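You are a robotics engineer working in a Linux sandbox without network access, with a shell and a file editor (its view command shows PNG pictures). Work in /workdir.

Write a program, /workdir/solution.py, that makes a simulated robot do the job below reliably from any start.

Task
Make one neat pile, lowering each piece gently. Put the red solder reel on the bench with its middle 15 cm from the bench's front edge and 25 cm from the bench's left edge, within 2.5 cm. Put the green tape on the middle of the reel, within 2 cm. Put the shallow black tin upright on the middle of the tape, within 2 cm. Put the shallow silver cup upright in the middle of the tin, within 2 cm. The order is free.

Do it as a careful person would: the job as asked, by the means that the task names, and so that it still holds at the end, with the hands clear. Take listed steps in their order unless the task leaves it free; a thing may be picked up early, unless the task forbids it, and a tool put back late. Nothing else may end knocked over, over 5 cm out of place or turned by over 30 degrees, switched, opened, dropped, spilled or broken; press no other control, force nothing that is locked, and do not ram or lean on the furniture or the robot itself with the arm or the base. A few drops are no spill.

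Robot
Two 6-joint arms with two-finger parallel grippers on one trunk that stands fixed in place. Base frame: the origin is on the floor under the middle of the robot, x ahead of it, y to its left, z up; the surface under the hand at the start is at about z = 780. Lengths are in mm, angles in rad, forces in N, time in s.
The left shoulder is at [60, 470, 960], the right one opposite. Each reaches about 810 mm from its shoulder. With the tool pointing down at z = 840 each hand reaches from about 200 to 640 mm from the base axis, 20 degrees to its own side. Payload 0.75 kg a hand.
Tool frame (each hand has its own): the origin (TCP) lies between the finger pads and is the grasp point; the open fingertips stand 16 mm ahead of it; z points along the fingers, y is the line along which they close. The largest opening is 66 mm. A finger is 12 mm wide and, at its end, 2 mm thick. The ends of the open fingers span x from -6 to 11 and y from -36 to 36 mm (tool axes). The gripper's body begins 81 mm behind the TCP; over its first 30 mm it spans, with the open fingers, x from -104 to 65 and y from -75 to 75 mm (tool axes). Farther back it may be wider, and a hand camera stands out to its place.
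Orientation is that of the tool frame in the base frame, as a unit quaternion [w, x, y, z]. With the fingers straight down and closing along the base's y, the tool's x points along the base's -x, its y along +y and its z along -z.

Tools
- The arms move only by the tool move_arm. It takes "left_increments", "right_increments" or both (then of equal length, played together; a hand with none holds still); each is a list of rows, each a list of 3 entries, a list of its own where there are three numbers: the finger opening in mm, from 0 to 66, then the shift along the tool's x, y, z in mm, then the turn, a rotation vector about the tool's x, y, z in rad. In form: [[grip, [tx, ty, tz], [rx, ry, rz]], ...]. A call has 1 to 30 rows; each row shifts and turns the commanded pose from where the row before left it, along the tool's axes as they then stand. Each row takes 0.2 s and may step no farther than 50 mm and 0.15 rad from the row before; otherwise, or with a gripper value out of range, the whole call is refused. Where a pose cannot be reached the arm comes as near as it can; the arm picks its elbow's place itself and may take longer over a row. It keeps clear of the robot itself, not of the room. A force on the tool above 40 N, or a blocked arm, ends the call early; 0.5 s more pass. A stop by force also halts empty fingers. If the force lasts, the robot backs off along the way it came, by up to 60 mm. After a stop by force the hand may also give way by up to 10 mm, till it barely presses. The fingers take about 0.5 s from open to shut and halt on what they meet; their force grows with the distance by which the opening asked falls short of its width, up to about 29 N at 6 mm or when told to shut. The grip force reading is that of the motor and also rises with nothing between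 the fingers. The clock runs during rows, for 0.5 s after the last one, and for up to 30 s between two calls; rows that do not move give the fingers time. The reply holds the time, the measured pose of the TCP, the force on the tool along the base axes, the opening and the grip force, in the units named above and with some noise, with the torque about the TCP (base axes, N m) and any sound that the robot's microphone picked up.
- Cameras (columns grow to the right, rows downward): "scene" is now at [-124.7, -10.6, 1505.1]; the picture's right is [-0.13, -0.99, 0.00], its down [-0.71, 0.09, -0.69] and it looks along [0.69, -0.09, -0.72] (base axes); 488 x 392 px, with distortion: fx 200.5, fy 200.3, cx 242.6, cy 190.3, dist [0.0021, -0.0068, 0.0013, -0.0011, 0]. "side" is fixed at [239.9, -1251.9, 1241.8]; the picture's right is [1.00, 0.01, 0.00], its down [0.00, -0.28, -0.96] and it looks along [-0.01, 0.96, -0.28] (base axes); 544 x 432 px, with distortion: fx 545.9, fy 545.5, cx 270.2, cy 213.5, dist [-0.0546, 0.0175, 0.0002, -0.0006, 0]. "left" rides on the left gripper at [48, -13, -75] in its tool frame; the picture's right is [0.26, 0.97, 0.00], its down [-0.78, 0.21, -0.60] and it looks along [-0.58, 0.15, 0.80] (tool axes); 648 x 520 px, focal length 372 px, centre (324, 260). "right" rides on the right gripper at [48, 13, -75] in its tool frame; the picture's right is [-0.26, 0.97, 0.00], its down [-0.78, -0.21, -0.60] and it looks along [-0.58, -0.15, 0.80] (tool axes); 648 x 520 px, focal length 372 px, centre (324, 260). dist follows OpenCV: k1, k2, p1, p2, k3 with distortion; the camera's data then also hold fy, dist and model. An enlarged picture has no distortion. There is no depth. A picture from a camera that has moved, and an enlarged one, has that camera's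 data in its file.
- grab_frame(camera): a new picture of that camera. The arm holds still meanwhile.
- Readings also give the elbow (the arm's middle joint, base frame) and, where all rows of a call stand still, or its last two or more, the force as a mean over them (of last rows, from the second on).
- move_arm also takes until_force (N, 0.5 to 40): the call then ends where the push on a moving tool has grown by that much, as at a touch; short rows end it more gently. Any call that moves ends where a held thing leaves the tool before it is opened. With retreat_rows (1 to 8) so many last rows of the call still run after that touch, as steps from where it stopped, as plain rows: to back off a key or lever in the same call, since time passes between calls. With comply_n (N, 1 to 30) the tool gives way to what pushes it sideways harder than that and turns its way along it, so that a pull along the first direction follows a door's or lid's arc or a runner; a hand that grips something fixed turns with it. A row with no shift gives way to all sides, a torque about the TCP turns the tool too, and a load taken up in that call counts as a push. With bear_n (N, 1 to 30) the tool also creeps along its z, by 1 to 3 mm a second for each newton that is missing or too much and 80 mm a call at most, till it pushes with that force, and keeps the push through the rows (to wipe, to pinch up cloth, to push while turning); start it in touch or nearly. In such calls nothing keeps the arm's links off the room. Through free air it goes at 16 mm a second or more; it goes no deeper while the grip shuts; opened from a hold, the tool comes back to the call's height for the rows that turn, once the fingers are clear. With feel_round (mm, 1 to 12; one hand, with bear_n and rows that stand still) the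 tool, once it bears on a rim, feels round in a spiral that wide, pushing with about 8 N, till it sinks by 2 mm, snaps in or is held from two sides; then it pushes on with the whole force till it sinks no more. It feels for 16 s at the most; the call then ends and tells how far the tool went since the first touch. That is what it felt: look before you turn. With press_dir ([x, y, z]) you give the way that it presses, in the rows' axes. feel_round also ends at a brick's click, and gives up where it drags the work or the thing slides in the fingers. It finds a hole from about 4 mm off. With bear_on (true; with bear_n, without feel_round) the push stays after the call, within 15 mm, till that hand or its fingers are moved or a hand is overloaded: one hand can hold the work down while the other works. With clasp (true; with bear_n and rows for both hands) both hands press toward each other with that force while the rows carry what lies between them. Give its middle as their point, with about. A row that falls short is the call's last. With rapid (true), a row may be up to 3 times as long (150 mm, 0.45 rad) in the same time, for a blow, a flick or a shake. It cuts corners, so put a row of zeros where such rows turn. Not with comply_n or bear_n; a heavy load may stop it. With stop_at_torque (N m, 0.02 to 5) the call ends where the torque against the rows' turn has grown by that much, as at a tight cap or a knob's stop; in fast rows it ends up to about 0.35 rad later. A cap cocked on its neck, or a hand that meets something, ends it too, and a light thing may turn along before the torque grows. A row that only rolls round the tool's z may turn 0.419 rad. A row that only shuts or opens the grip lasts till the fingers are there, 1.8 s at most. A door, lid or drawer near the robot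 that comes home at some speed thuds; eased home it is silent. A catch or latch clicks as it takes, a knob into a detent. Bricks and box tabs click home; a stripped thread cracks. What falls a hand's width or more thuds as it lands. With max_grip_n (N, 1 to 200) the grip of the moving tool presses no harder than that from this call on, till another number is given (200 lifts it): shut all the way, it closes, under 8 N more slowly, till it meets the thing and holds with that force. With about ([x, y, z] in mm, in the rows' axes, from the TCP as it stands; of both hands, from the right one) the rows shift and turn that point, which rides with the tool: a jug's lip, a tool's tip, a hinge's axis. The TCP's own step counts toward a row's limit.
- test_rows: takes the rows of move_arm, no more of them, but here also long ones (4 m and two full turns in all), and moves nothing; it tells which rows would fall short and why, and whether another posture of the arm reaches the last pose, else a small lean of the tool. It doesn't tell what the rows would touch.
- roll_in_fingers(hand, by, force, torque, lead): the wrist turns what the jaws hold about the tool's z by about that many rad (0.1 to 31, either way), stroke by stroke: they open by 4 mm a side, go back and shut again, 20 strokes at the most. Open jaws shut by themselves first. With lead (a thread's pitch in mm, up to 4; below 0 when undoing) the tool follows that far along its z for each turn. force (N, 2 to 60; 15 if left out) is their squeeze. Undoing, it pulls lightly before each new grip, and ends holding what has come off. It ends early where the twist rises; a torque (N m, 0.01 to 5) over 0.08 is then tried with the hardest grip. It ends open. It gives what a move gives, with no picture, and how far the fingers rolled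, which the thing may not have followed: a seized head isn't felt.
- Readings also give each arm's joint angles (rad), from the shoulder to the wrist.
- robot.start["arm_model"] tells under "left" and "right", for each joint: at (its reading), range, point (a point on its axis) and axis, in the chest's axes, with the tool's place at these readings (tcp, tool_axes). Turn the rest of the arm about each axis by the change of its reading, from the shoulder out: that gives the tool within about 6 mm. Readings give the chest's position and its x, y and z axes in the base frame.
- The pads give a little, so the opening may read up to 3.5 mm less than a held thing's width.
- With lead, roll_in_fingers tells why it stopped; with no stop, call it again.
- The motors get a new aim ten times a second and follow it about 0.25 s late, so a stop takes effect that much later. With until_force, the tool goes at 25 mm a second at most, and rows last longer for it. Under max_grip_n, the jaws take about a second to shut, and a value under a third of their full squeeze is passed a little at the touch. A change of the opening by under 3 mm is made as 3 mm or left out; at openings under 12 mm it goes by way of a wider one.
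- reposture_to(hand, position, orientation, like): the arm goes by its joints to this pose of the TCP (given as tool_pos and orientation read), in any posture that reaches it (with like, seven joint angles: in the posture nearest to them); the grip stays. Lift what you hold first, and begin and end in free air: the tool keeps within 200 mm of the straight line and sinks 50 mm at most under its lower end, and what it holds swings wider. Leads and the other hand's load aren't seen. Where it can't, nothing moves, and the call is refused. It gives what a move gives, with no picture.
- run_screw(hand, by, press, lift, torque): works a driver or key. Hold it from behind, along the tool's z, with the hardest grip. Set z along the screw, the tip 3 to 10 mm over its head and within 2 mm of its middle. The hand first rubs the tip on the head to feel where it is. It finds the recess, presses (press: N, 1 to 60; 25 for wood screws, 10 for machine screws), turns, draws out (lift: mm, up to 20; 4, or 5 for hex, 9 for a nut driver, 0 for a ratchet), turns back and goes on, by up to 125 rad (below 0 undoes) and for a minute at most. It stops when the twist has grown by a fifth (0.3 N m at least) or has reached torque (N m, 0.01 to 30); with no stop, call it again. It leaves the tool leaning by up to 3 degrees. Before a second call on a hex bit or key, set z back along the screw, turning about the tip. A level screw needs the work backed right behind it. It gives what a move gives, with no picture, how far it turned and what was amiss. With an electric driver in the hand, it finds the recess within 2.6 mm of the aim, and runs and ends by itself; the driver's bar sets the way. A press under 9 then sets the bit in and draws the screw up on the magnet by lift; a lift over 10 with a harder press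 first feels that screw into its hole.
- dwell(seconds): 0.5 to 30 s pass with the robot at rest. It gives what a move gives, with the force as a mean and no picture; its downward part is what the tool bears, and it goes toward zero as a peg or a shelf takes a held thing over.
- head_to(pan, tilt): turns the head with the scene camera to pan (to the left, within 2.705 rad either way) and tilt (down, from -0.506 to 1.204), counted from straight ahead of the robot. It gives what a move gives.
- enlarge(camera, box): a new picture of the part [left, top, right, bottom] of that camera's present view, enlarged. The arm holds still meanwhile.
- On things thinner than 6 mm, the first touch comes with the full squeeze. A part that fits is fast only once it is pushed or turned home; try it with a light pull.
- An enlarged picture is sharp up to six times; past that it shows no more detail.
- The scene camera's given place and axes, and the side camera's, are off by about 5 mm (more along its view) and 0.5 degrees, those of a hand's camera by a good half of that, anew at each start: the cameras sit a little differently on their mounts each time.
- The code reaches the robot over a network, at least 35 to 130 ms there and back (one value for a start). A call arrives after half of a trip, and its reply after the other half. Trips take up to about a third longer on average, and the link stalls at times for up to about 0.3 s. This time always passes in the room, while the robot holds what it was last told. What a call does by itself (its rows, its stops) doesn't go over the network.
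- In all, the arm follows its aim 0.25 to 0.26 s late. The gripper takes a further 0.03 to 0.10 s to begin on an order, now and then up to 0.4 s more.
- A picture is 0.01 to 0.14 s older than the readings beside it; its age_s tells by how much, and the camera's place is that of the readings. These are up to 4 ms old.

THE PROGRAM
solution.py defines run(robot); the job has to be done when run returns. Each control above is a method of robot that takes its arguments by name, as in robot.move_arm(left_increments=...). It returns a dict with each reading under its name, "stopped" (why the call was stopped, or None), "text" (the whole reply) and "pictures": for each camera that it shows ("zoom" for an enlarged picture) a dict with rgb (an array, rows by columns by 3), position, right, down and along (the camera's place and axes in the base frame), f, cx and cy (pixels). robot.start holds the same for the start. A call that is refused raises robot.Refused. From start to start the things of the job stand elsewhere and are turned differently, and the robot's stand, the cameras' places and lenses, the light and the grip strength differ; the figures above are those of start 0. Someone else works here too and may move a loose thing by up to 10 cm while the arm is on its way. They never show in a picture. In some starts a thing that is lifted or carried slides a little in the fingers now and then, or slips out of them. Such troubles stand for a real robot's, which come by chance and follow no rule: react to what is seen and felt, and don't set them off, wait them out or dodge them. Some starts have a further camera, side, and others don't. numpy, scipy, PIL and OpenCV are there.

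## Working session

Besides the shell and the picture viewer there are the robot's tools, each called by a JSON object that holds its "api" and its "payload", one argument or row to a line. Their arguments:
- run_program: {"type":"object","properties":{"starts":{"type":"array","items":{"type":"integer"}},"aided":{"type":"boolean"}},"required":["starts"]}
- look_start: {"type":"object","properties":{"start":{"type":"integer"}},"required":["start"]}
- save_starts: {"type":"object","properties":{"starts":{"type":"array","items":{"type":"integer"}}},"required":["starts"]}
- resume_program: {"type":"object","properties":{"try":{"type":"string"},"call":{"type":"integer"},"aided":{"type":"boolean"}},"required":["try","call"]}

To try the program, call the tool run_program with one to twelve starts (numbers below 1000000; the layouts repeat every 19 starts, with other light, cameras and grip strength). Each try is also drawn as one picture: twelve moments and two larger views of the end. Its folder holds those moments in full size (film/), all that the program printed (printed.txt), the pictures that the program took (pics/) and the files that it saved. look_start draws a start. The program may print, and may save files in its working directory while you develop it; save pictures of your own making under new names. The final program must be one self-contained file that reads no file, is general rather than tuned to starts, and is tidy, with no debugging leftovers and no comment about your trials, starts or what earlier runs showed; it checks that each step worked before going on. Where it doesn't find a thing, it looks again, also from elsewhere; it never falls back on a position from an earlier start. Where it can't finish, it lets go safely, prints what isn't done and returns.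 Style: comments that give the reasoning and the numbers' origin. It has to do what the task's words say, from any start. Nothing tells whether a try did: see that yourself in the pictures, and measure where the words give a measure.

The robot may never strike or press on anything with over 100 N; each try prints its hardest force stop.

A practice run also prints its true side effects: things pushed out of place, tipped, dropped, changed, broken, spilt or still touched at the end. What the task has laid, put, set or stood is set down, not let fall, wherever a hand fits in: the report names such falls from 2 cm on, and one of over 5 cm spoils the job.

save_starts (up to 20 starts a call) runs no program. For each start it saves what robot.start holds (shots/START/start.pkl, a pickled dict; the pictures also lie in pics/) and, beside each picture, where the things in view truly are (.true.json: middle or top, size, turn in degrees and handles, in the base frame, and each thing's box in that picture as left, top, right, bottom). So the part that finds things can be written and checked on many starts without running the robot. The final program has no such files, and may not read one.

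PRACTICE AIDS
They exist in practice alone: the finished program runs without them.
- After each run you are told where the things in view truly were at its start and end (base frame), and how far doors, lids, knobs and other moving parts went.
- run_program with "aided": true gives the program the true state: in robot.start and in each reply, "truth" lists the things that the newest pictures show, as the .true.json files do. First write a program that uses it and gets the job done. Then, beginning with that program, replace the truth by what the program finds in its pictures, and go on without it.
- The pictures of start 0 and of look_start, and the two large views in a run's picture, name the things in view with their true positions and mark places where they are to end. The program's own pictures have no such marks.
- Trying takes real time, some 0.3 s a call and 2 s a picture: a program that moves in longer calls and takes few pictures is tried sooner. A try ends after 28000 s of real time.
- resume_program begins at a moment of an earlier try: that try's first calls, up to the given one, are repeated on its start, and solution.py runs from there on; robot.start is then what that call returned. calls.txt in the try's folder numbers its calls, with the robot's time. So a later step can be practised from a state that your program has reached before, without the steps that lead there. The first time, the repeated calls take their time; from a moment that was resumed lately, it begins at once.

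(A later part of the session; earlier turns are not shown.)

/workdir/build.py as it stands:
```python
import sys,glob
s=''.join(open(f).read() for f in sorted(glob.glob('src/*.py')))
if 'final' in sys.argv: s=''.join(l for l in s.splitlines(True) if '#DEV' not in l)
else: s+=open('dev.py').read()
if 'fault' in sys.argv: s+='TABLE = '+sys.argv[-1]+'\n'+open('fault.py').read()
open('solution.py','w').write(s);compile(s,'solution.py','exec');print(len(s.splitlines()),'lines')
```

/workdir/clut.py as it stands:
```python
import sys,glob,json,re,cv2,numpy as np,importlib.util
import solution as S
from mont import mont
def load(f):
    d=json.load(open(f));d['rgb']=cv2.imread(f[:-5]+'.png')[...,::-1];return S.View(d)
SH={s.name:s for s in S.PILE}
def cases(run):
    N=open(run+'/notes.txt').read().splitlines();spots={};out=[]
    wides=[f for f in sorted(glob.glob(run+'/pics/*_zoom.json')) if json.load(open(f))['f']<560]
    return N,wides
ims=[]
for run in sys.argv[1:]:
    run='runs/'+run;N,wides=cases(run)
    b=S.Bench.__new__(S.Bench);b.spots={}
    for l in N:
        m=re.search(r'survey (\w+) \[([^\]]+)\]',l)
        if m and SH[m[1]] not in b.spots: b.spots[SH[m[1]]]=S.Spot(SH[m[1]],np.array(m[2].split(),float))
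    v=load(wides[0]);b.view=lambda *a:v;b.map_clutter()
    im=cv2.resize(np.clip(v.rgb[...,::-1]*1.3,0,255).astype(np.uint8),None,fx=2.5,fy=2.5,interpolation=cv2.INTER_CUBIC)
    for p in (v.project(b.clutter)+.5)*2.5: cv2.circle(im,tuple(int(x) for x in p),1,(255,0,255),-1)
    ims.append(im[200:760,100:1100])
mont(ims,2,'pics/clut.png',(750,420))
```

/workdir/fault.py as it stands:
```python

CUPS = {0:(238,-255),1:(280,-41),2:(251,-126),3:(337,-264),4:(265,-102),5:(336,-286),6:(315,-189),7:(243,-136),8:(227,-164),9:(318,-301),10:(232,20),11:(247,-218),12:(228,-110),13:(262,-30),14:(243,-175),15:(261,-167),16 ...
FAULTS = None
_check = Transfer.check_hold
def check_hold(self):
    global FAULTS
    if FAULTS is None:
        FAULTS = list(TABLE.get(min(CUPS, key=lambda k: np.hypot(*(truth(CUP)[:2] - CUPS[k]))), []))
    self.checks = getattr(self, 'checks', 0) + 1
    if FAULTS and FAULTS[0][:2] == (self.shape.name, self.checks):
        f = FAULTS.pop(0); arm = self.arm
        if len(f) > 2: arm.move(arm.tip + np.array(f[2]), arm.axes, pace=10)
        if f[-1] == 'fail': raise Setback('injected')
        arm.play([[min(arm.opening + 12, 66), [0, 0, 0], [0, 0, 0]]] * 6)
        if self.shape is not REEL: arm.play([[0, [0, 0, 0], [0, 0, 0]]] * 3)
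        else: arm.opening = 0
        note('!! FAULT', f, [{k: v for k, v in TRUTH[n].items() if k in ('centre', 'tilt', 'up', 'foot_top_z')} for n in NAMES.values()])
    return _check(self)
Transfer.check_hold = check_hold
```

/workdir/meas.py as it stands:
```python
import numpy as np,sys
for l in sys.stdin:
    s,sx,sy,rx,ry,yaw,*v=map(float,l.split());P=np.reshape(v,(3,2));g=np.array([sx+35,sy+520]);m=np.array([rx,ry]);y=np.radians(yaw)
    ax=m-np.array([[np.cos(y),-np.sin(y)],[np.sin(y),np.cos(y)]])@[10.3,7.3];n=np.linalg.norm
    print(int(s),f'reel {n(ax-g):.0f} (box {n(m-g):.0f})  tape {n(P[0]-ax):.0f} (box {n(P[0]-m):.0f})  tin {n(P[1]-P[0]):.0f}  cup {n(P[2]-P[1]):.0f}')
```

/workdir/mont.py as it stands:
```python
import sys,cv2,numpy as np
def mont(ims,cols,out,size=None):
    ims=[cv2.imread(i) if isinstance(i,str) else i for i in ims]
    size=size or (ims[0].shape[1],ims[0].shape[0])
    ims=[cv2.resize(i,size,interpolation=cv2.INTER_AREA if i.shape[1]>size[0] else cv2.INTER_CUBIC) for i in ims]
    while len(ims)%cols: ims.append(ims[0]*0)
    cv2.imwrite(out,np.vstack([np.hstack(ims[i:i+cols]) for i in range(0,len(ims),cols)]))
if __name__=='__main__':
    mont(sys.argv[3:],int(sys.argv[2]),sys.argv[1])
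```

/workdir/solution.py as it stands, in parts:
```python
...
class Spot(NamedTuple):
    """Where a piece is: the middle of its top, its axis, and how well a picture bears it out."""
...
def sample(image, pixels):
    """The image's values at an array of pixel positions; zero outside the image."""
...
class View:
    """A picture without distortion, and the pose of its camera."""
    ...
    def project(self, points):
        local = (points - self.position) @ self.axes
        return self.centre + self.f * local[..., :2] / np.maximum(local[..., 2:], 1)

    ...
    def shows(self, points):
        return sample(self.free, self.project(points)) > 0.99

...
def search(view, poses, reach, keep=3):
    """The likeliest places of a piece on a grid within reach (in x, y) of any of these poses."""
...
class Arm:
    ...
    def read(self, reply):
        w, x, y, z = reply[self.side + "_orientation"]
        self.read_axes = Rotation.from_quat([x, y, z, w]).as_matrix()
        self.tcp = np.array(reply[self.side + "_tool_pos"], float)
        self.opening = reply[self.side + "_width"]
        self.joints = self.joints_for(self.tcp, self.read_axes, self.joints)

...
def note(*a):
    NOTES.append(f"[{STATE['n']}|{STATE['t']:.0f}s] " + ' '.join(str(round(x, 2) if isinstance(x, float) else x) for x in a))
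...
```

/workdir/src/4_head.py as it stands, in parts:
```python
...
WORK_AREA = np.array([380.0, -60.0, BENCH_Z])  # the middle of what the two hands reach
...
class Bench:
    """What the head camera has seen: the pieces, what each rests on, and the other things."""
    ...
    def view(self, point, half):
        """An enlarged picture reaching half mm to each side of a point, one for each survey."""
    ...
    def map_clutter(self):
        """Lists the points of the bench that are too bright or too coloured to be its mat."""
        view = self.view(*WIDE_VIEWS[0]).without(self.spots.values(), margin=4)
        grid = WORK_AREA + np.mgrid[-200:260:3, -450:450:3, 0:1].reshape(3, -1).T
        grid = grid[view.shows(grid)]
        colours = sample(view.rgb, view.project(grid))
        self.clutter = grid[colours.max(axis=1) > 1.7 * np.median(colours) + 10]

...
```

View /workdir/pics/clut.png

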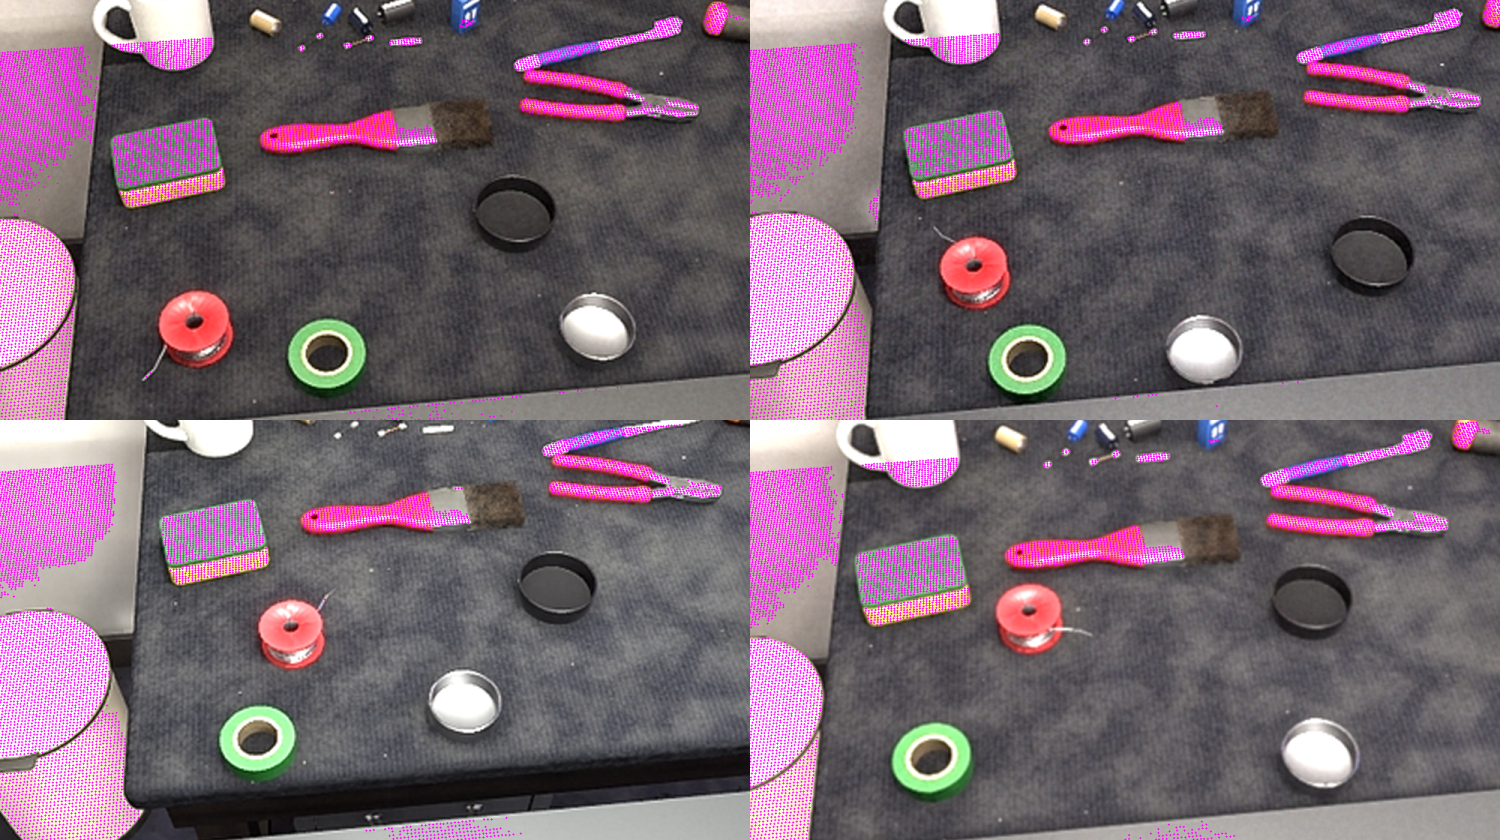

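```bash
cd /workdir && python3 - <<'E'
def sub(f,a,b):
    s=open(f).read();assert s.count(a)==1,(f,a,s.count(a));open(f,'w').write(s.replace(a,b))
h='src/4_head.py'
sub(h,"""        grid = WORK_AREA + np.mgrid[-200:260:3, -450:450:3, 0:1].reshape(3, -1).T
        grid = grid[view.shows(grid)]
        colours = sample(view.rgb, view.project(grid))
""","""        # Any nearer, the robot's own deck comes between the head and the bench.
        grid = WORK_AREA + np.mgrid[-160:260:3, -450:450:3, 0:1].reshape(3, -1).T
        grid = grid[view.shows(grid)]
        colours = sample(cv2.medianBlur(view.rgb, 5), view.project(grid))  # wipes out specks
""")
E
python3 build.py && python3 clut.py 019_start106 019_start107 019_start111 019_start113 && cat > clut2.py <<'E'
import sys,glob,json,re,cv2,numpy as np
import solution as S
SH={s.name:s for s in S.PILE}
def load(f):
    d=json.load(open(f));d['rgb']=cv2.imread(f[:-5]+'.png')[...,::-1];return S.View(d)
for run in sorted(glob.glob('runs/0*/notes.txt')):
    run=run[:-10];N=open(run+'/notes.txt').read().splitlines()
    wides=[f for f in sorted(glob.glob(run+'/pics/*_zoom.json')) if json.load(open(f))['f']<560]
    b=S.Bench.__new__(S.Bench);b.spots={}
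    for l in N:
        m=re.search(r'survey (\w+) \[([^\]]+)\]',l)
        if m and SH[m[1]] not in b.spots: b.spots[SH[m[1]]]=S.Spot(SH[m[1]],np.array(m[2].split(),float))
    if not wides or len(b.spots)<4: continue
    v=load(wides[0]);b.view=lambda *a:v;b.map_clutter();c=b.clutter
    near=c[(c[:,0]<400)&(c[:,1]<150)&(c[:,1]>-380)]
    print(run[5:],len(c),len(near),near[:2,:2].tolist() if len(near) else '',end=' | ')
E
python3 clut2.py
```

```text
1305 lines
005_start1 8367 0  | 006_start0 10135 0  | 006_start2 6823 0  | 006_start3 7308 0  | 006_start4 8474 0  | 006_start5 8529 0  | 006_start6 8445 0  | 006_start7 9510 0  | 006_start8 8903 0  | 008_start11 8739 0  | 008_start12 9957 0  | 008_start2 6825 0  | 008_start5 8524 0  | 008_start8 8905 0  | 008_start9 9208 0  | 009_start14 8125 0  | 009_start15 6184 0  | 009_start16 8502 0  | 009_start17 7601 0  | 009_start18 8065 0  | 009_start24 8765 0  | 009_start28 8371 0  | 009_start31 9441 0  | 010_start19 9484 0  | 010_start20 7886 0  | 010_start22 7483 0  | 010_start23 8167 0  | 010_start25 7709 0  | 010_start26 9650 0  | 011_start15 6187 0  | 011_start19 9462 0  | 011_start2 6824 0  | 011_start21 7528 0  | 011_start27 8442 0  | 011_start4 8473 0  | 012_start15 6213 0  | 012_start19 9461 0  | 012_start4 8503 0  | 013_start15 6188 0  | 013_start19 9436 0  | 013_start29 6874 0  | 013_start30 8447 0  | 014_start38 9411 0  | 014_start39 8940 0  | 014_start41 7223 0  | 014_start42 8211 0  | 014_start44 7145 0  | 014_start45 9180 0  | 015_start38 9412 0  | 015_start39 9014 0  | 015_start41 7243 0  | 015_start42 8211 0  | 019_start106 8631 0  | 019_start107 9416 0  | 019_start111 8474 0  | 019_start113 8608 0  | 
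```

View /workdir/pics/clut.png

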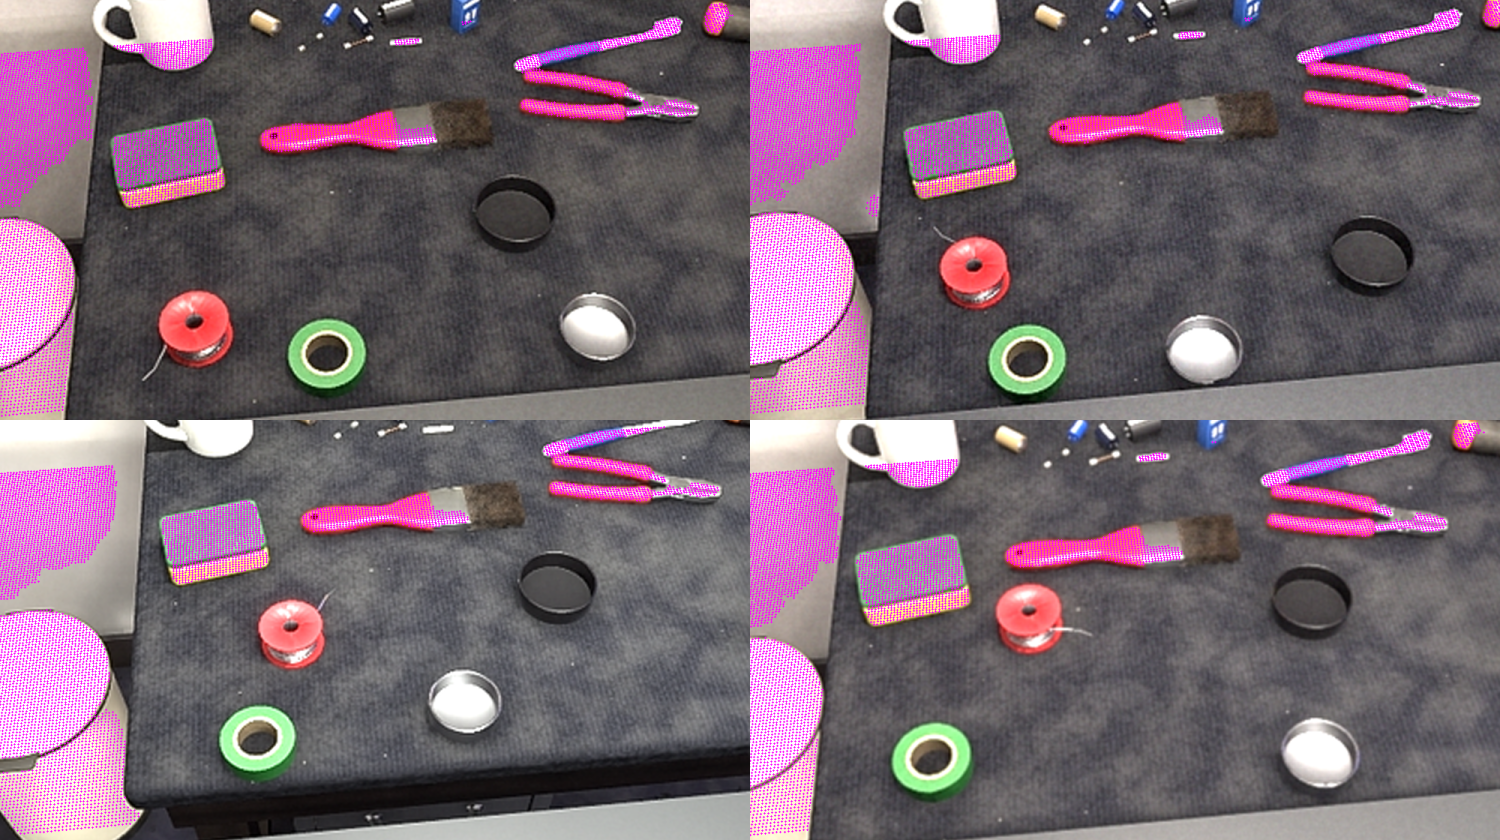

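```bash
cd /workdir && python3 build.py final && cp solution.py final_v2.py && awk 'length>100' solution.py | wc -l && grep -c "DEV\|note(" solution.py; python3 -m pyflakes solution.py 2>&1 | head -3
```

```text
1233 lines
0
0
python3.13: No module named pyflakes
```

{"api": "run_program", "payload": {
  "starts": [119,120,121,122,123,124,125,126,127,128]
}}

```text
start 119: the program ran to its end; ended at 344 s after 235 calls; force stops 0; side effects: none; picture: runs/020_start119/film.png
truly, at the start (base frame, mm): reel of solder wire middle [446.0, -54.0, 794.0], turned 170.0 degrees; bench front strip top [365.0, -600.0, 780.0], turned -90.0 degrees; insulating tape middle [322.0, 66.0, 789.0], turned -29.0 degrees; black parts tin middle [386.0, -179.0, 791.0], turned -104.0 degrees; tip cleaner cup middle [336.0, -286.0, 791.0], turned 58.0 degrees; sponge middle [510.0, 90.0, 796.0]; pliers middle [547.0, -339.0, 788.0], turned -106.0 degrees; dusting brush middle [537.0, -110.0, 788.0], turned -89.0 degrees; flux brush middle [635.0, -350.0, 788.0], turned -77.0 degrees; mug middle [675.0, 105.0, 827.0], turned 110.0 degrees; ceramic fuse middle [662.0, -150.0, 783.0], turned -90.0 degrees; block battery middle [685.0, -215.0, 804.0], turned -55.0 degrees; green penlight cell middle [540.0, -520.0, 787.0], turned -66.0 degrees; blown glass fuse middle [670.0, -50.0, 783.0], turned -50.0 degrees; glass fuse middle [666.0, -100.0, 783.0], turned -70.0 degrees; bulged brown capacitor middle [698.0, -6.0, 789.0], turned -130.0 degrees
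truly, at the end (base frame, mm): reel of solder wire middle [389.0, -84.0, 794.0], turned 168.0 degrees; bench front strip top [365.0, -600.0, 780.0], turned -90.0 degrees; insulating tape middle [401.0, -78.0, 817.0], turned -69.0 degrees; black parts tin middle [402.0, -77.0, 838.0], turned -99.0 degrees; tip cleaner cup middle [401.0, -77.0, 842.0], turned 76.0 degrees; green penlight cell middle [540.0, -520.0, 787.0], turned -66.0 degrees; white penlight cell middle [548.0, -582.0, 787.0], turned -138.0 degrees; pliers middle [547.0, -339.0, 788.0], turned -106.0 degrees; sponge middle [510.0, 90.0, 796.0]; cross screwdriver middle [625.0, -565.0, 795.0], turned -107.0 degrees; flux brush middle [635.0, -350.0, 788.0], turned -77.0 degrees; green timing board middle [580.0, -760.0, 785.0], turned -90.0 degrees
truly, parts that move: top drawer chest drawer slides from 0 (shut) to 315 (open) mm: 0 at the start, 0 to 0 on the way, 0 at the end
Starting over with the reel: the reel is not where it was seen.
Starting over with the tape: the right hand is held back.
The pile stands at its place.

start 120: the program ran to its end; ended at 288 s after 197 calls; force stops 0; side effects: none; picture: runs/020_start120/film.png
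truly, at the start (base frame, mm): reel of solder wire middle [399.0, 52.0, 794.0], turned 107.0 degrees; bench front strip top [365.0, -550.0, 780.0], turned -90.0 degrees; insulating tape middle [294.0, 102.0, 789.0], turned -10.0 degrees; black parts tin middle [448.0, -173.0, 791.0], turned -84.0 degrees; tip cleaner cup middle [315.0, -189.0, 791.0], turned 1.0 degrees; pliers middle [547.0, -289.0, 788.0], turned -106.0 degrees; sponge middle [510.0, 140.0, 796.0]; dusting brush middle [537.0, -60.0, 788.0], turned -89.0 degrees; flux brush middle [635.0, -300.0, 788.0], turned -77.0 degrees; block battery middle [685.0, -165.0, 804.0], turned -55.0 degrees; ceramic fuse middle [662.0, -100.0, 783.0], turned -90.0 degrees; green penlight cell middle [540.0, -470.0, 787.0], turned -66.0 degrees; glass fuse middle [666.0, -50.0, 783.0], turned -70.0 degrees; big black capacitor middle [702.0, -94.0, 791.0], turned -70.0 degrees; dark blue capacitor middle [692.0, -56.0, 788.0], turned 25.0 degrees; mug middle [675.0, 155.0, 827.0], turned 110.0 degrees
truly, at the end (base frame, mm): reel of solder wire middle [390.0, -23.0, 794.0], turned 102.0 degrees; bench front strip top [365.0, -550.0, 780.0], turned -90.0 degrees; insulating tape middle [399.0, -30.0, 817.0], turned -50.0 degrees; black parts tin middle [400.0, -26.0, 838.0], turned -70.0 degrees; tip cleaner cup middle [401.0, -27.0, 842.0], turned 11.0 degrees; green penlight cell middle [540.0, -470.0, 787.0], turned -66.0 degrees; white penlight cell middle [548.0, -532.0, 787.0], turned -138.0 degrees; sponge middle [510.0, 140.0, 796.0]; pliers middle [547.0, -289.0, 788.0], turned -106.0 degrees; cross screwdriver middle [625.0, -515.0, 795.0], turned -107.0 degrees; green timing board middle [580.0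, -710.0, 785.0], turned -90.0 degrees; flux brush middle [635.0, -300.0, 788.0], turned -77.0 degrees; mug middle [675.0, 155.0, 827.0], turned 110.0 degrees
truly, parts that move: desk fan speed dial turns from 0 (shut) to 120 (open) degrees: 0 at the start, 0 to 0 on the way, 0 at the end; desk fan vanes turns from 0 (shut) to 180 (open) degrees: 0 at the start, 0 to 0 on the way, 0 at the end; top drawer chest drawer slides from 0 (shut) to 315 (open) mm: 0 at the start, 0 to 0 on the way, 0 at the end
The pile stands at its place.

start 121: the program ran to its end; ended at 294 s after 203 calls; force stops 0; side effects: none; picture: runs/020_start121/film.png
truly, at the start (base frame, mm): reel of solder wire middle [377.0, 10.0, 794.0], turned -90.0 degrees; bench front strip top [315.0, -600.0, 780.0], turned -90.0 degrees; insulating tape middle [266.0, 43.0, 789.0], turned 123.0 degrees; black parts tin middle [313.0, -265.0, 791.0], turned 163.0 degrees; tip cleaner cup middle [243.0, -136.0, 791.0], turned -178.0 degrees; pliers middle [497.0, -339.0, 788.0], turned -106.0 degrees; sponge middle [460.0, 90.0, 796.0]; dusting brush middle [487.0, -110.0, 788.0], turned -89.0 degrees; flux brush middle [585.0, -350.0, 788.0], turned -77.0 degrees; green penlight cell middle [490.0, -520.0, 787.0], turned -66.0 degrees; block battery middle [635.0, -215.0, 804.0], turned -55.0 degrees; desk fan vanes middle [728.0, -400.0, 1045.0], turned to 0.0 degrees (shut 0.0, open 180.0); white penlight cell middle [498.0, -582.0, 787.0], turned -138.0 degrees; mug middle [625.0, 105.0, 827.0], turned 110.0 degrees; cross screwdriver middle [575.0, -565.0, 795.0], turned -107.0 degrees; glass fuse middle [616.0, -100.0, 783.0], turned -70.0 degrees
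truly, at the end (base frame, mm): reel of solder wire middle [357.0, -92.0, 794.0], turned -119.0 degrees; bench front strip top [315.0, -600.0, 780.0], turned -90.0 degrees; insulating tape middle [356.0, -78.0, 817.0], turned 153.0 degrees; black parts tin middle [355.0, -74.0, 838.0], turned 178.0 degrees; tip cleaner cup middle [355.0, -72.0, 842.0], turned -137.0 degrees; green penlight cell middle [490.0, -520.0, 787.0], turned -66.0 degrees; white penlight cell middle [498.0, -582.0, 787.0], turned -138.0 degrees; pliers middle [497.0, -339.0, 788.0], turned -106.0 degrees; cross screwdriver middle [575.0, -565.0, 795.0], turned -107.0 degrees; sponge middle [460.0, 90.0, 796.0]; flux brush middle [585.0, -350.0, 788.0], turned -77.0 degrees; desk fan vanes middle [728.0, -400.0, 1045.0], turned to 0.0 degrees (shut 0.0, open 180.0); green timing board middle [530.0, -760.0, 785.0], turned -90.0 degrees; desk fan speed dial middle [700.0, -400.0, 827.0], turned to 0.0 degrees (shut 0.0, open 120.0); mug middle [625.0, 105.0, 827.0], turned 110.0 degrees
truly, parts that move: desk fan vanes turns from 0 (shut) to 180 (open) degrees: 0 at the start, 0 to 0 on the way, 0 at the end; desk fan speed dial turns from 0 (shut) to 120 (open) degrees: 0 at the start, 0 to 0 on the way, 0 at the end; top drawer chest drawer slides from 0 (shut) to 315 (open) mm: 0 at the start, 0 to 0 on the way, 0 at the end; second drawer chest drawer slides from 0 (shut) to 315 (open) mm: 0 at the start, 0 to 0 on the way, 0 at the end
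The pile stands at its place.

start 122: the program ran to its end; ended at 306 s after 201 calls; force stops 0; side effects: none; picture: runs/020_start122/film.png
truly, at the start (base frame, mm): reel of solder wire middle [377.0, 60.0, 794.0], turned -90.0 degrees; bench front strip top [315.0, -550.0, 780.0], turned -90.0 degrees; insulating tape middle [235.0, 3.0, 789.0], turned -93.0 degrees; black parts tin middle [344.0, -287.0, 791.0], turned -24.0 degrees; tip cleaner cup middle [227.0, -164.0, 791.0], turned 95.0 degrees; sponge middle [460.0, 140.0, 796.0]; dusting brush middle [487.0, -60.0, 788.0], turned -89.0 degrees; pliers middle [497.0, -289.0, 788.0], turned -106.0 degrees; blown glass fuse middle [620.0, 0.0, 783.0], turned -50.0 degrees; glass fuse middle [616.0, -50.0, 783.0], turned -70.0 degrees; ceramic fuse middle [612.0, -100.0, 783.0], turned -90.0 degrees; mug middle [625.0, 155.0, 827.0], turned 110.0 degrees; bulged brown capacitor middle [648.0, 44.0, 789.0], turned -130.0 degrees; dark blue capacitor middle [642.0, -56.0, 788.0], turned 25.0 degrees; small blue capacitor middle [657.0, -25.0, 786.0], turned -30.0 degrees; flux brush middle [585.0, -300.0, 788.0], turned -77.0 degrees
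truly, at the end (base frame, mm): reel of solder wire middle [352.0, -40.0, 794.0], turned -98.0 degrees; bench front strip top [315.0, -550.0, 780.0], turned -90.0 degrees; insulating tape middle [347.0, -28.0, 817.0], turned -35.0 degrees; black parts tin middle [345.0, -28.0, 838.0], turned 1.0 degrees; tip cleaner cup middle [345.0, -26.0, 842.0], turned 138.0 degrees; green penlight cell middle [490.0, -470.0, 787.0], turned -66.0 degrees; white penlight cell middle [498.0, -532.0, 787.0], turned -138.0 degrees; sponge middle [460.0, 140.0, 796.0]; cross screwdriver middle [575.0, -515.0, 795.0], turned -107.0 degrees; pliers middle [497.0, -289.0, 788.0], turned -106.0 degrees; green timing board middle [530.0, -710.0, 785.0], turned -90.0 degrees; flux brush middle [585.0, -300.0, 788.0], turned -77.0 degrees; mug middle [625.0, 155.0, 827.0], turned 110.0 degrees; desk fan vanes middle [728.0, -350.0, 1045.0], turned to 0.0 degrees (shut 0.0, open 180.0); desk fan speed dial middle [700.0, -350.0, 827.0], turned to 0.0 degrees (shut 0.0, open 120.0)
truly, parts that move: desk fan vanes turns from 0 (shut) to 180 (open) degrees: 0 at the start, 0 to 0 on the way, 0 at the end; desk fan speed dial turns from 0 (shut) to 120 (open) degrees: 0 at the start, 0 to 0 on the way, 0 at the end; top drawer chest drawer slides from 0 (shut) to 315 (open) mm: 0 at the start, 0 to 0 on the way, 0 at the end; second drawer chest drawer slides from 0 (shut) to 315 (open) mm: 0 at the start, 0 to 0 on the way, 0 at the end
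The pile stands at its place.

start 123: the program ran to its end; ended at 292 s after 187 calls; force stops 0; side effects: none; picture: runs/020_start123/film.png
truly, at the start (base frame, mm): reel of solder wire middle [402.0, 96.0, 794.0], turned 16.0 degrees; bench front strip top [365.0, -600.0, 780.0], turned -90.0 degrees; insulating tape middle [302.0, -12.0, 789.0], turned -171.0 degrees; black parts tin middle [433.0, -218.0, 791.0], turned 176.0 degrees; tip cleaner cup middle [318.0, -301.0, 791.0], turned 4.0 degrees; pliers middle [547.0, -339.0, 788.0], turned -106.0 degrees; green penlight cell middle [540.0, -520.0, 787.0], turned -66.0 degrees; flux brush middle [635.0, -350.0, 788.0], turned -77.0 degrees; white penlight cell middle [548.0, -582.0, 787.0], turned -138.0 degrees; sponge middle [510.0, 90.0, 796.0]; dusting brush middle [537.0, -110.0, 788.0], turned -89.0 degrees; cross screwdriver middle [625.0, -565.0, 795.0], turned -107.0 degrees; block battery middle [685.0, -215.0, 804.0], turned -55.0 degrees; desk fan vanes middle [778.0, -400.0, 1045.0], turned to 0.0 degrees (shut 0.0, open 180.0); desk fan speed dial middle [750.0, -400.0, 827.0], turned to 0.0 degrees (shut 0.0, open 120.0); ceramic fuse middle [662.0, -150.0, 783.0], turned -90.0 degrees
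truly, at the end (base frame, mm): reel of solder wire middle [406.0, -66.0, 794.0], turned 5.0 degrees; bench front strip top [365.0, -600.0, 780.0], turned -90.0 degrees; insulating tape middle [398.0, -72.0, 817.0], turned 176.0 degrees; black parts tin middle [397.0, -66.0, 838.0], turned -169.0 degrees; tip cleaner cup middle [397.0, -66.0, 842.0], turned 23.0 degrees; green penlight cell middle [540.0, -520.0, 787.0], turned -66.0 degrees; white penlight cell middle [548.0, -582.0, 787.0], turned -138.0 degrees; pliers middle [547.0, -339.0, 788.0], turned -106.0 degrees; sponge middle [510.0, 90.0, 796.0]; cross screwdriver middle [625.0, -565.0, 795.0], turned -107.0 degrees; flux brush middle [635.0, -350.0, 788.0], turned -77.0 degrees; green timing board middle [580.0, -760.0, 785.0], turned -90.0 degrees
truly, parts that move: desk fan vanes turns from 0 (shut) to 180 (open) degrees: 0 at the start, 0 to 0 on the way, 0 at the end; desk fan speed dial turns from 0 (shut) to 120 (open) degrees: 0 at the start, 0 to 0 on the way, 0 at the end; top drawer chest drawer slides from 0 (shut) to 315 (open) mm: 0 at the start, 0 to 0 on the way, 0 at the end
The pile stands at its place.

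start 124: the program ran to its end; ended at 289 s after 219 calls; force stops 0; side effects: none; picture: runs/020_start124/film.png
truly, at the start (base frame, mm): reel of solder wire middle [362.0, 149.0, 794.0], turned 87.0 degrees; bench front strip top [315.0, -500.0, 780.0], turned -90.0 degrees; insulating tape middle [272.0, 174.0, 789.0], turned -98.0 degrees; black parts tin middle [293.0, -79.0, 791.0], turned 72.0 degrees; tip cleaner cup middle [232.0, 20.0, 791.0], turned -100.0 degrees; dusting brush middle [487.0, -10.0, 788.0], turned -89.0 degrees; sponge middle [460.0, 190.0, 796.0]; pliers middle [497.0, -239.0, 788.0], turned -106.0 degrees; ceramic fuse middle [612.0, -50.0, 783.0], turned -90.0 degrees; glass fuse middle [616.0, 0.0, 783.0], turned -70.0 degrees; block battery middle [635.0, -115.0, 804.0], turned -55.0 degrees; mug middle [625.0, 205.0, 827.0], turned 110.0 degrees; blown glass fuse middle [620.0, 50.0, 783.0], turned -50.0 degrees; dark blue capacitor middle [642.0, -6.0, 788.0], turned 25.0 degrees; big black capacitor middle [652.0, -44.0, 791.0], turned -70.0 degrees; flux brush middle [585.0, -250.0, 788.0], turned -77.0 degrees
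truly, at the end (base frame, mm): reel of solder wire middle [346.0, 27.0, 794.0], turned 77.0 degrees; bench front strip top [315.0, -500.0, 780.0], turned -90.0 degrees; insulating tape middle [349.0, 15.0, 817.0], turned -131.0 degrees; black parts tin middle [348.0, 16.0, 838.0], turned 71.0 degrees; tip cleaner cup middle [347.0, 16.0, 842.0], turned -162.0 degrees; white penlight cell middle [498.0, -482.0, 787.0], turned -138.0 degrees; green penlight cell middle [490.0, -420.0, 787.0], turned -66.0 degrees; sponge middle [460.0, 190.0, 796.0]; cross screwdriver middle [575.0, -465.0, 795.0], turned -107.0 degrees; green timing board middle [530.0, -660.0, 785.0], turned -90.0 degrees; pliers middle [497.0, -239.0, 788.0], turned -106.0 degrees; mug middle [625.0, 205.0, 827.0], turned 110.0 degrees; cement resistor middle [500.0, -770.0, 784.0], turned -20.0 degrees; flux brush middle [585.0, -250.0, 788.0], turned -77.0 degrees; desk fan vanes middle [728.0, -300.0, 1045.0], turned to 0.0 degrees (shut 0.0, open 180.0); dusting brush middle [487.0, -10.0, 788.0], turned -89.0 degrees
truly, parts that move: desk fan vanes turns from 0 (shut) to 180 (open) degrees: 0 at the start, 0 to 0 on the way, 0 at the end; top drawer chest drawer slides from 0 (shut) to 315 (open) mm: 0 at the start, 0 to 0 on the way, 0 at the end; second drawer chest drawer slides from 0 (shut) to 315 (open) mm: 0 at the start, 0 to 0 on the way, 0 at the end; desk fan speed dial turns from 0 (shut) to 120 (open) degrees: 0 at the start, 0 to 0 on the way, 0 at the end
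The pile stands at its place.

start 125: the program ran to its end; ended at 298 s after 198 calls; force stops 0; side effects: none; picture: runs/020_start125/film.png
truly, at the start (base frame, mm): reel of solder wire middle [272.0, 120.0, 794.0], turned 98.0 degrees; bench front strip top [315.0, -550.0, 780.0], turned -90.0 degrees; insulating tape middle [245.0, 5.0, 789.0], turned 43.0 degrees; black parts tin middle [373.0, -172.0, 791.0], turned -103.0 degrees; tip cleaner cup middle [247.0, -218.0, 791.0], turned -91.0 degrees; sponge middle [460.0, 140.0, 796.0]; dusting brush middle [487.0, -60.0, 788.0], turned -89.0 degrees; pliers middle [497.0, -289.0, 788.0], turned -106.0 degrees; blown glass fuse middle [620.0, 0.0, 783.0], turned -50.0 degrees; mug middle [625.0, 155.0, 827.0], turned 110.0 degrees; glass fuse middle [616.0, -50.0, 783.0], turned -70.0 degrees; bulged brown capacitor middle [648.0, 44.0, 789.0], turned -130.0 degrees; ceramic fuse middle [612.0, -100.0, 783.0], turned -90.0 degrees; dark blue capacitor middle [642.0, -56.0, 788.0], turned 25.0 degrees; flux brush middle [585.0, -300.0, 788.0], turned -77.0 degrees; small blue capacitor middle [657.0, -25.0, 786.0], turned -30.0 degrees
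truly, at the end (base frame, mm): reel of solder wire middle [342.0, -21.0, 794.0], turned 95.0 degrees; bench front strip top [315.0, -550.0, 780.0], turned -90.0 degrees; insulating tape middle [348.0, -28.0, 817.0], turned 76.0 degrees; black parts tin middle [347.0, -25.0, 838.0], turned -91.0 degrees; tip cleaner cup middle [347.0, -24.0, 842.0], turned -66.0 degrees; green penlight cell middle [490.0, -470.0, 787.0], turned -66.0 degrees; white penlight cell middle [498.0, -532.0, 787.0], turned -138.0 degrees; sponge middle [460.0, 140.0, 796.0]; cross screwdriver middle [575.0, -515.0, 795.0], turned -107.0 degrees; pliers middle [497.0, -289.0, 788.0], turned -106.0 degrees; green timing board middle [530.0, -710.0, 785.0], turned -90.0 degrees; flux brush middle [585.0, -300.0, 788.0], turned -77.0 degrees; mug middle [625.0, 155.0, 827.0], turned 110.0 degrees; desk fan vanes middle [728.0, -350.0, 1045.0], turned to 0.0 degrees (shut 0.0, open 180.0); desk fan speed dial middle [700.0, -350.0, 827.0], turned to 0.0 degrees (shut 0.0, open 120.0); cement resistor middle [500.0, -820.0, 784.0], turned -20.0 degrees
truly, parts that move: desk fan vanes turns from 0 (shut) to 180 (open) degrees: 0 at the start, 0 to 0 on the way, 0 at the end; desk fan speed dial turns from 0 (shut) to 120 (open) degrees: 0 at the start, 0 to 0 on the way, 0 at the end; second drawer chest drawer slides from 0 (shut) to 315 (open) mm: 0 at the start, 0 to 0 on the way, 0 at the end
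The pile stands at its place.

start 126: the program ran to its end; ended at 309 s after 209 calls; force stops 0; side effects: none; picture: runs/020_start126/film.png
truly, at the start (base frame, mm): reel of solder wire middle [335.0, 82.0, 794.0], turned -5.0 degrees; bench front strip top [315.0, -600.0, 780.0], turned -90.0 degrees; insulating tape middle [235.0, 34.0, 789.0], turned 116.0 degrees; black parts tin middle [310.0, -270.0, 791.0], turned 24.0 degrees; tip cleaner cup middle [228.0, -110.0, 791.0], turned 76.0 degrees; sponge middle [460.0, 90.0, 796.0]; pliers middle [497.0, -339.0, 788.0], turned -106.0 degrees; flux brush middle [585.0, -350.0, 788.0], turned -77.0 degrees; green penlight cell middle [490.0, -520.0, 787.0], turned -66.0 degrees; desk fan vanes middle [728.0, -400.0, 1045.0], turned to 0.0 degrees (shut 0.0, open 180.0); white penlight cell middle [498.0, -582.0, 787.0], turned -138.0 degrees; dusting brush middle [487.0, -110.0, 788.0], turned -89.0 degrees; cross screwdriver middle [575.0, -565.0, 795.0], turned -107.0 degrees; desk fan speed dial middle [700.0, -400.0, 827.0], turned to 0.0 degrees (shut 0.0, open 120.0); block battery middle [635.0, -215.0, 804.0], turned -55.0 degrees; mug middle [625.0, 105.0, 827.0], turned 110.0 degrees
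truly, at the end (base frame, mm): reel of solder wire middle [360.0, -75.0, 794.0], turned -16.0 degrees; bench front strip top [315.0, -600.0, 780.0], turned -90.0 degrees; insulating tape middle [351.0, -75.0, 817.0], turned 169.0 degrees; black parts tin middle [349.0, -74.0, 838.0], turned 36.0 degrees; tip cleaner cup middle [348.0, -73.0, 842.0], turned 135.0 degrees; green penlight cell middle [490.0, -520.0, 787.0], turned -66.0 degrees; white penlight cell middle [498.0, -582.0, 787.0], turned -138.0 degrees; pliers middle [497.0, -339.0, 788.0], turned -106.0 degrees; cross screwdriver middle [575.0, -565.0, 795.0], turned -107.0 degrees; sponge middle [460.0, 90.0, 796.0]; flux brush middle [585.0, -350.0, 788.0], turned -77.0 degrees; desk fan vanes middle [728.0, -400.0, 1045.0], turned to 0.0 degrees (shut 0.0, open 180.0); green timing board middle [530.0, -760.0, 785.0], turned -90.0 degrees; desk fan speed dial middle [700.0, -400.0, 827.0], turned to 0.0 degrees (shut 0.0, open 120.0); mug middle [625.0, 105.0, 827.0], turned 110.0 degrees
truly, parts that move: desk fan vanes turns from 0 (shut) to 180 (open) degrees: 0 at the start, 0 to 0 on the way, 0 at the end; desk fan speed dial turns from 0 (shut) to 120 (open) degrees: 0 at the start, 0 to 0 on the way, 0 at the end; top drawer chest drawer slides from 0 (shut) to 315 (open) mm: 0 at the start, 0 to 0 on the way, 0 at the end; second drawer chest drawer slides from 0 (shut) to 315 (open) mm: 0 at the start, 0 to 0 on the way, 0 at the end
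The pile stands at its place.

start 127: the program ran to its end; ended at 294 s after 216 calls; force stops 0; side effects: none; picture: runs/020_start127/film.png
truly, at the start (base frame, mm): reel of solder wire middle [253.0, 185.0, 794.0], turned 0.0 degrees; bench front strip top [315.0, -500.0, 780.0], turned -90.0 degrees; insulating tape middle [227.0, 77.0, 789.0], turned 77.0 degrees; black parts tin middle [317.0, -160.0, 791.0], turned -103.0 degrees; tip cleaner cup middle [262.0, -30.0, 791.0], turned -73.0 degrees; pliers middle [497.0, -239.0, 788.0], turned -106.0 degrees; dusting brush middle [487.0, -10.0, 788.0], turned -89.0 degrees; sponge middle [460.0, 190.0, 796.0]; flux brush middle [585.0, -250.0, 788.0], turned -77.0 degrees; block battery middle [635.0, -115.0, 804.0], turned -55.0 degrees; ceramic fuse middle [612.0, -50.0, 783.0], turned -90.0 degrees; big black capacitor middle [652.0, -44.0, 791.0], turned -70.0 degrees; dark blue capacitor middle [642.0, -6.0, 788.0], turned 25.0 degrees; green penlight cell middle [490.0, -420.0, 787.0], turned -66.0 degrees; mug middle [625.0, 205.0, 827.0], turned 110.0 degrees; desk fan speed dial middle [700.0, -300.0, 827.0], turned to 0.0 degrees (shut 0.0, open 120.0)
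truly, at the end (base frame, mm): reel of solder wire middle [361.0, 13.0, 794.0], turned -67.0 degrees; bench front strip top [315.0, -500.0, 780.0], turned -90.0 degrees; insulating tape middle [351.0, 19.0, 817.0], turned 18.0 degrees; black parts tin middle [348.0, 25.0, 838.0], turned -96.0 degrees; tip cleaner cup middle [347.0, 25.0, 842.0], turned -111.0 degrees; white penlight cell middle [498.0, -482.0, 787.0], turned -138.0 degrees; green penlight cell middle [490.0, -420.0, 787.0], turned -66.0 degrees; sponge middle [460.0, 190.0, 796.0]; cross screwdriver middle [575.0, -465.0, 795.0], turned -107.0 degrees; green timing board middle [530.0, -660.0, 785.0], turned -90.0 degrees; pliers middle [497.0, -239.0, 788.0], turned -106.0 degrees; mug middle [625.0, 205.0, 827.0], turned 110.0 degrees; cement resistor middle [500.0, -770.0, 784.0], turned -20.0 degrees; flux brush middle [585.0, -250.0, 788.0], turned -77.0 degrees; desk fan vanes middle [728.0, -300.0, 1045.0], turned to 0.0 degrees (shut 0.0, open 180.0); desk fan speed dial middle [700.0, -300.0, 827.0], turned to 0.0 degrees (shut 0.0, open 120.0)
truly, parts that move: desk fan speed dial turns from 0 (shut) to 120 (open) degrees: 0 at the start, 0 to 0 on the way, 0 at the end; desk fan vanes turns from 0 (shut) to 180 (open) degrees: 0 at the start, 0 to 0 on the way, 0 at the end; top drawer chest drawer slides from 0 (shut) to 315 (open) mm: 0 at the start, 0 to 0 on the way, 0 at the end; second drawer chest drawer slides from 0 (shut) to 315 (open) mm: 0 at the start, 0 to 0 on the way, 0 at the end
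The pile stands at its place.

start 128: the program ran to its end; ended at 290 s after 207 calls; force stops 0; side effects: none; picture: runs/020_start128/film.png
truly, at the start (base frame, mm): reel of solder wire middle [335.0, 39.0, 794.0], turned -168.0 degrees; bench front strip top [315.0, -550.0, 780.0], turned -90.0 degrees; insulating tape middle [232.0, 35.0, 789.0], turned 171.0 degrees; black parts tin middle [355.0, -179.0, 791.0], turned -7.0 degrees; tip cleaner cup middle [243.0, -175.0, 791.0], turned 111.0 degrees; pliers middle [497.0, -289.0, 788.0], turned -106.0 degrees; flux brush middle [585.0, -300.0, 788.0], turned -77.0 degrees; green penlight cell middle [490.0, -470.0, 787.0], turned -66.0 degrees; block battery middle [635.0, -165.0, 804.0], turned -55.0 degrees; dusting brush middle [487.0, -60.0, 788.0], turned -89.0 degrees; desk fan vanes middle [728.0, -350.0, 1045.0], turned to 0.0 degrees (shut 0.0, open 180.0); desk fan speed dial middle [700.0, -350.0, 827.0], turned to 0.0 degrees (shut 0.0, open 120.0); white penlight cell middle [498.0, -532.0, 787.0], turned -138.0 degrees; sponge middle [460.0, 140.0, 796.0]; cross screwdriver middle [575.0, -515.0, 795.0], turned -107.0 degrees; ceramic fuse middle [612.0, -100.0, 783.0], turned -90.0 degrees
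truly, at the end (base frame, mm): reel of solder wire middle [342.0, -42.0, 794.0], turned -150.0 degrees; bench front strip top [315.0, -550.0, 780.0], turned -90.0 degrees; insulating tape middle [349.0, -29.0, 817.0], turned -156.0 degrees; black parts tin middle [349.0, -26.0, 838.0], turned 7.0 degrees; tip cleaner cup middle [350.0, -25.0, 842.0], turned 161.0 degrees; green penlight cell middle [490.0, -470.0, 787.0], turned -66.0 degrees; white penlight cell middle [498.0, -532.0, 787.0], turned -138.0 degrees; sponge middle [460.0, 140.0, 796.0]; cross screwdriver middle [575.0, -515.0, 795.0], turned -107.0 degrees; pliers middle [497.0, -289.0, 788.0], turned -106.0 degrees; green timing board middle [530.0, -710.0, 785.0], turned -90.0 degrees; flux brush middle [585.0, -300.0, 788.0], turned -77.0 degrees; mug middle [625.0, 155.0, 827.0], turned 110.0 degrees; desk fan vanes middle [728.0, -350.0, 1045.0], turned to 0.0 degrees (shut 0.0, open 180.0); desk fan speed dial middle [700.0, -350.0, 827.0], turned to 0.0 degrees (shut 0.0, open 120.0)
truly, parts that move: desk fan vanes turns from 0 (shut) to 180 (open) degrees: 0 at the start, 0 to 0 on the way, 0 at the end; desk fan speed dial turns from 0 (shut) to 120 (open) degrees: 0 at the start, 0 to 0 on the way, 0 at the end; top drawer chest drawer slides from 0 (shut) to 315 (open) mm: 0 at the start, 0 to 0 on the way, 0 at the end; second drawer chest drawer slides from 0 (shut) to 315 (open) mm: 0 at the start, 0 to 0 on the way, 0 at the end
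The pile stands at its place.
```

```bash
cd /workdir && python3 meas.py <<E
119 365 -600 389 -84 168 401 -78 402 -77 401 -77
120 365 -550 390 -23 102 399 -30 400 -26 401 -27
121 315 -600 357 -92 -119 356 -78 355 -74 355 -72
122 315 -550 352 -40 -98 347 -28 345 -28 345 -26
123 365 -600 406 -66 5 398 -72 397 -66 397 -66
124 315 -500 346 27 77 349 15 348 16 347 16
125 315 -550 342 -21 95 348 -28 347 -25 347 -24
126 315 -600 360 -75 -16 351 -75 349 -74 348 -73
127 315 -500 361 13 -67 351 19 348 25 347 25
128 315 -550 342 -42 -150 349 -29 349 -26 350 -25
E
sed -n 75,135p runs/020_start119/calls.txt | tr '\n' ';' | cut -c1-1500; ls runs/020_start119/pics | grep png | tr '\n' ' '
```

```text
119 reel 1 (box 12)  tape 1 (box 13)  tin 1  cup 1
120 reel 2 (box 12)  tape 2 (box 11)  tin 4  cup 1
121 reel 6 (box 14)  tape 2 (box 14)  tin 4  cup 2
122 reel 4 (box 10)  tape 1 (box 13)  tin 2  cup 2
123 reel 7 (box 15)  tape 3 (box 10)  tin 6  cup 0
124 reel 5 (box 8)  tape 2 (box 12)  tin 1  cup 1
125 reel 1 (box 12)  tape 3 (box 9)  tin 3  cup 1
126 reel 2 (box 11)  tape 5 (box 9)  tin 2  cup 1
127 reel 0 (box 13)  tape 1 (box 12)  tin 7  cup 1
128 reel 3 (box 14)  tape 2 (box 15)  tin 3  cup 1
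75 118.7 s move_arm;76 120.2 s move_arm;77 121.6 s move_arm;78 123.0 s move_arm;79 124.3 s move_arm;80 125.9 s move_arm;81 127.7 s move_arm;82 128.7 s move_arm;83 129.9 s move_arm;84 131.8 s move_arm;85 131.9 s grab_frame;86 134.2 s move_arm;87 138.7 s move_arm;88 138.8 s enlarge;89 139.1 s enlarge;90 139.3 s enlarge;91 139.4 s enlarge;92 139.7 s enlarge;93 140.3 s test_rows;94 145.7 s move_arm;95 145.7 s grab_frame;96 148.0 s move_arm;97 148.0 s grab_frame;98 150.6 s move_arm;99 150.7 s grab_frame;100 152.8 s move_arm;101 152.9 s grab_frame;102 154.9 s move_arm;103 156.0 s move_arm;104 157.2 s move_arm;105 158.4 s move_arm;106 159.3 s move_arm;107 160.5 s move_arm;108 162.8 s move_arm;109 164.0 s move_arm;110 169.4 s move_arm;111 169.5 s enlarge;112 169.7 s enlarge;113 169.9 s enlarge;114 170.2 s enlarge;115 170.4 s enlarge;116 171.0 s test_rows;117 176.2 s move_arm;118 176.3 s grab_frame;119 178.4 s move_arm;120 178.5 s grab_frame;121 181.7 s move_arm;122 181.8 s grab_frame;123 184.1 s move_arm;124 184.1 s grab_frame;125 186.2 s move_arm;126 187.3 s move_arm;127 188.5 s move_arm;128 189.7 s move_arm;129 189.7 s grab_frame;130 192.4 s move_arm;131 192.6 s grab_frame;132 193.9 s move_arm;133 195.3 s move_arm;134 197.1 s move_arm;135 197.1 s grab_frame;
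000_left.png 000_right.png 000_scene.png 000_side.png 002_scene.png 003_left.png 005_left.png 008_left.png 009_right.png 011_right.png 014_right.png 015_zoom.png 016_zoom.png 017_zoom.png 018_zoom.png 019_zoom.png 021_zoom.png 022_zoom.png 025_left.png 029_right.png 034_left.png 036_zoom.png 038_zoom.png 039_zoom.png 040_zoom.png 041_zoom.png 044_right.png 047_zoom.png 048_zoom.png 049_zoom.png 050_zoom.png 051_zoom.png 055_right.png 057_right.png 063_zoom.png 064_zoom.png 066_zoom.png 067_zoom.png 068_zoom.png 072_right.png 074_right.png 076_right.png 079_right.png 086_right.png 088_right.png 104_right.png 107_zoom.png 109_zoom.png 110_zoom.png 111_zoom.png 112_zoom.png 115_right.png 118_right.png 120_right.png 122_right.png 134_zoom.png 135_zoom.png 136_zoom.png 137_zoom.png 138_zoom.png 141_right.png 144_right.png 146_right.png 148_right.png 154_right.png 156_right.png 160_right.png 165_right.png 176_right.png 180_zoom.png 181_zoom.png 182_zoom.png 183_zoom.png 186_right.png 188_right.png 191_right.png 193_right.png 195_right.png 197_right.png 201_right.png 206_right.png 217_right.png 220_zoom.png 221_zoom.png 222_zoom.png 226_right.png 228_right.png 230_right.png 232_right.png 234_right.png 236_right.png 241_right.png 245_right.png 251_right.png 256_right.png 266_right.png 269_zoom.png 270_zoom.png 
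```

```bash
cd /workdir && P=runs/020_start119/pics; python3 -c "
from mont import mont
P='$P/'
mont([P+f for f in ('115_right.png','118_right.png','120_right.png','122_right.png','141_right.png','146_right.png','148_right.png','154_right.png')],4,'pics/held119.png',(400,321))
import json,numpy as np
for f in ('115','118','120','122','141','144','146','148','154','156'):
    d=json.load(open(P+f+'_right.json'));print(f,d['position'],d['along'])
"; sed -n 100,110p runs/020_start119/calls.txt
```

```text
115 [319.0, -143.6, 967.2] [0.615, 0.4346, -0.6581]
118 [323.8, -103.1, 923.1] [0.6125, 0.4365, -0.6591]
120 [262.9, -18.2, 957.4] [0.4793, 0.579, -0.6595]
122 [258.9, 20.4, 913.3] [0.4784, 0.575, -0.6636]
141 [320.8, -141.7, 971.8] [0.6143, 0.4413, -0.6542]
144 [324.6, -104.0, 921.4] [0.6122, 0.4377, -0.6585]
146 [300.2, -31.2, 963.4] [0.2145, 0.7071, -0.6738]
148 [282.3, 2.7, 911.9] [0.2104, 0.7045, -0.6779]
154 [279.9, 7.7, 886.8] [0.209, 0.7077, -0.6749]
156 [280.7, 9.4, 865.1] [0.2166, 0.7151, -0.6647]
100 152.8 s move_arm
101 152.9 s grab_frame
102 154.9 s move_arm
103 156.0 s move_arm
104 157.2 s move_arm
105 158.4 s move_arm
106 159.3 s move_arm
107 160.5 s move_arm
108 162.8 s move_arm
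109 164.0 s move_arm
110 169.4 s move_arm
```

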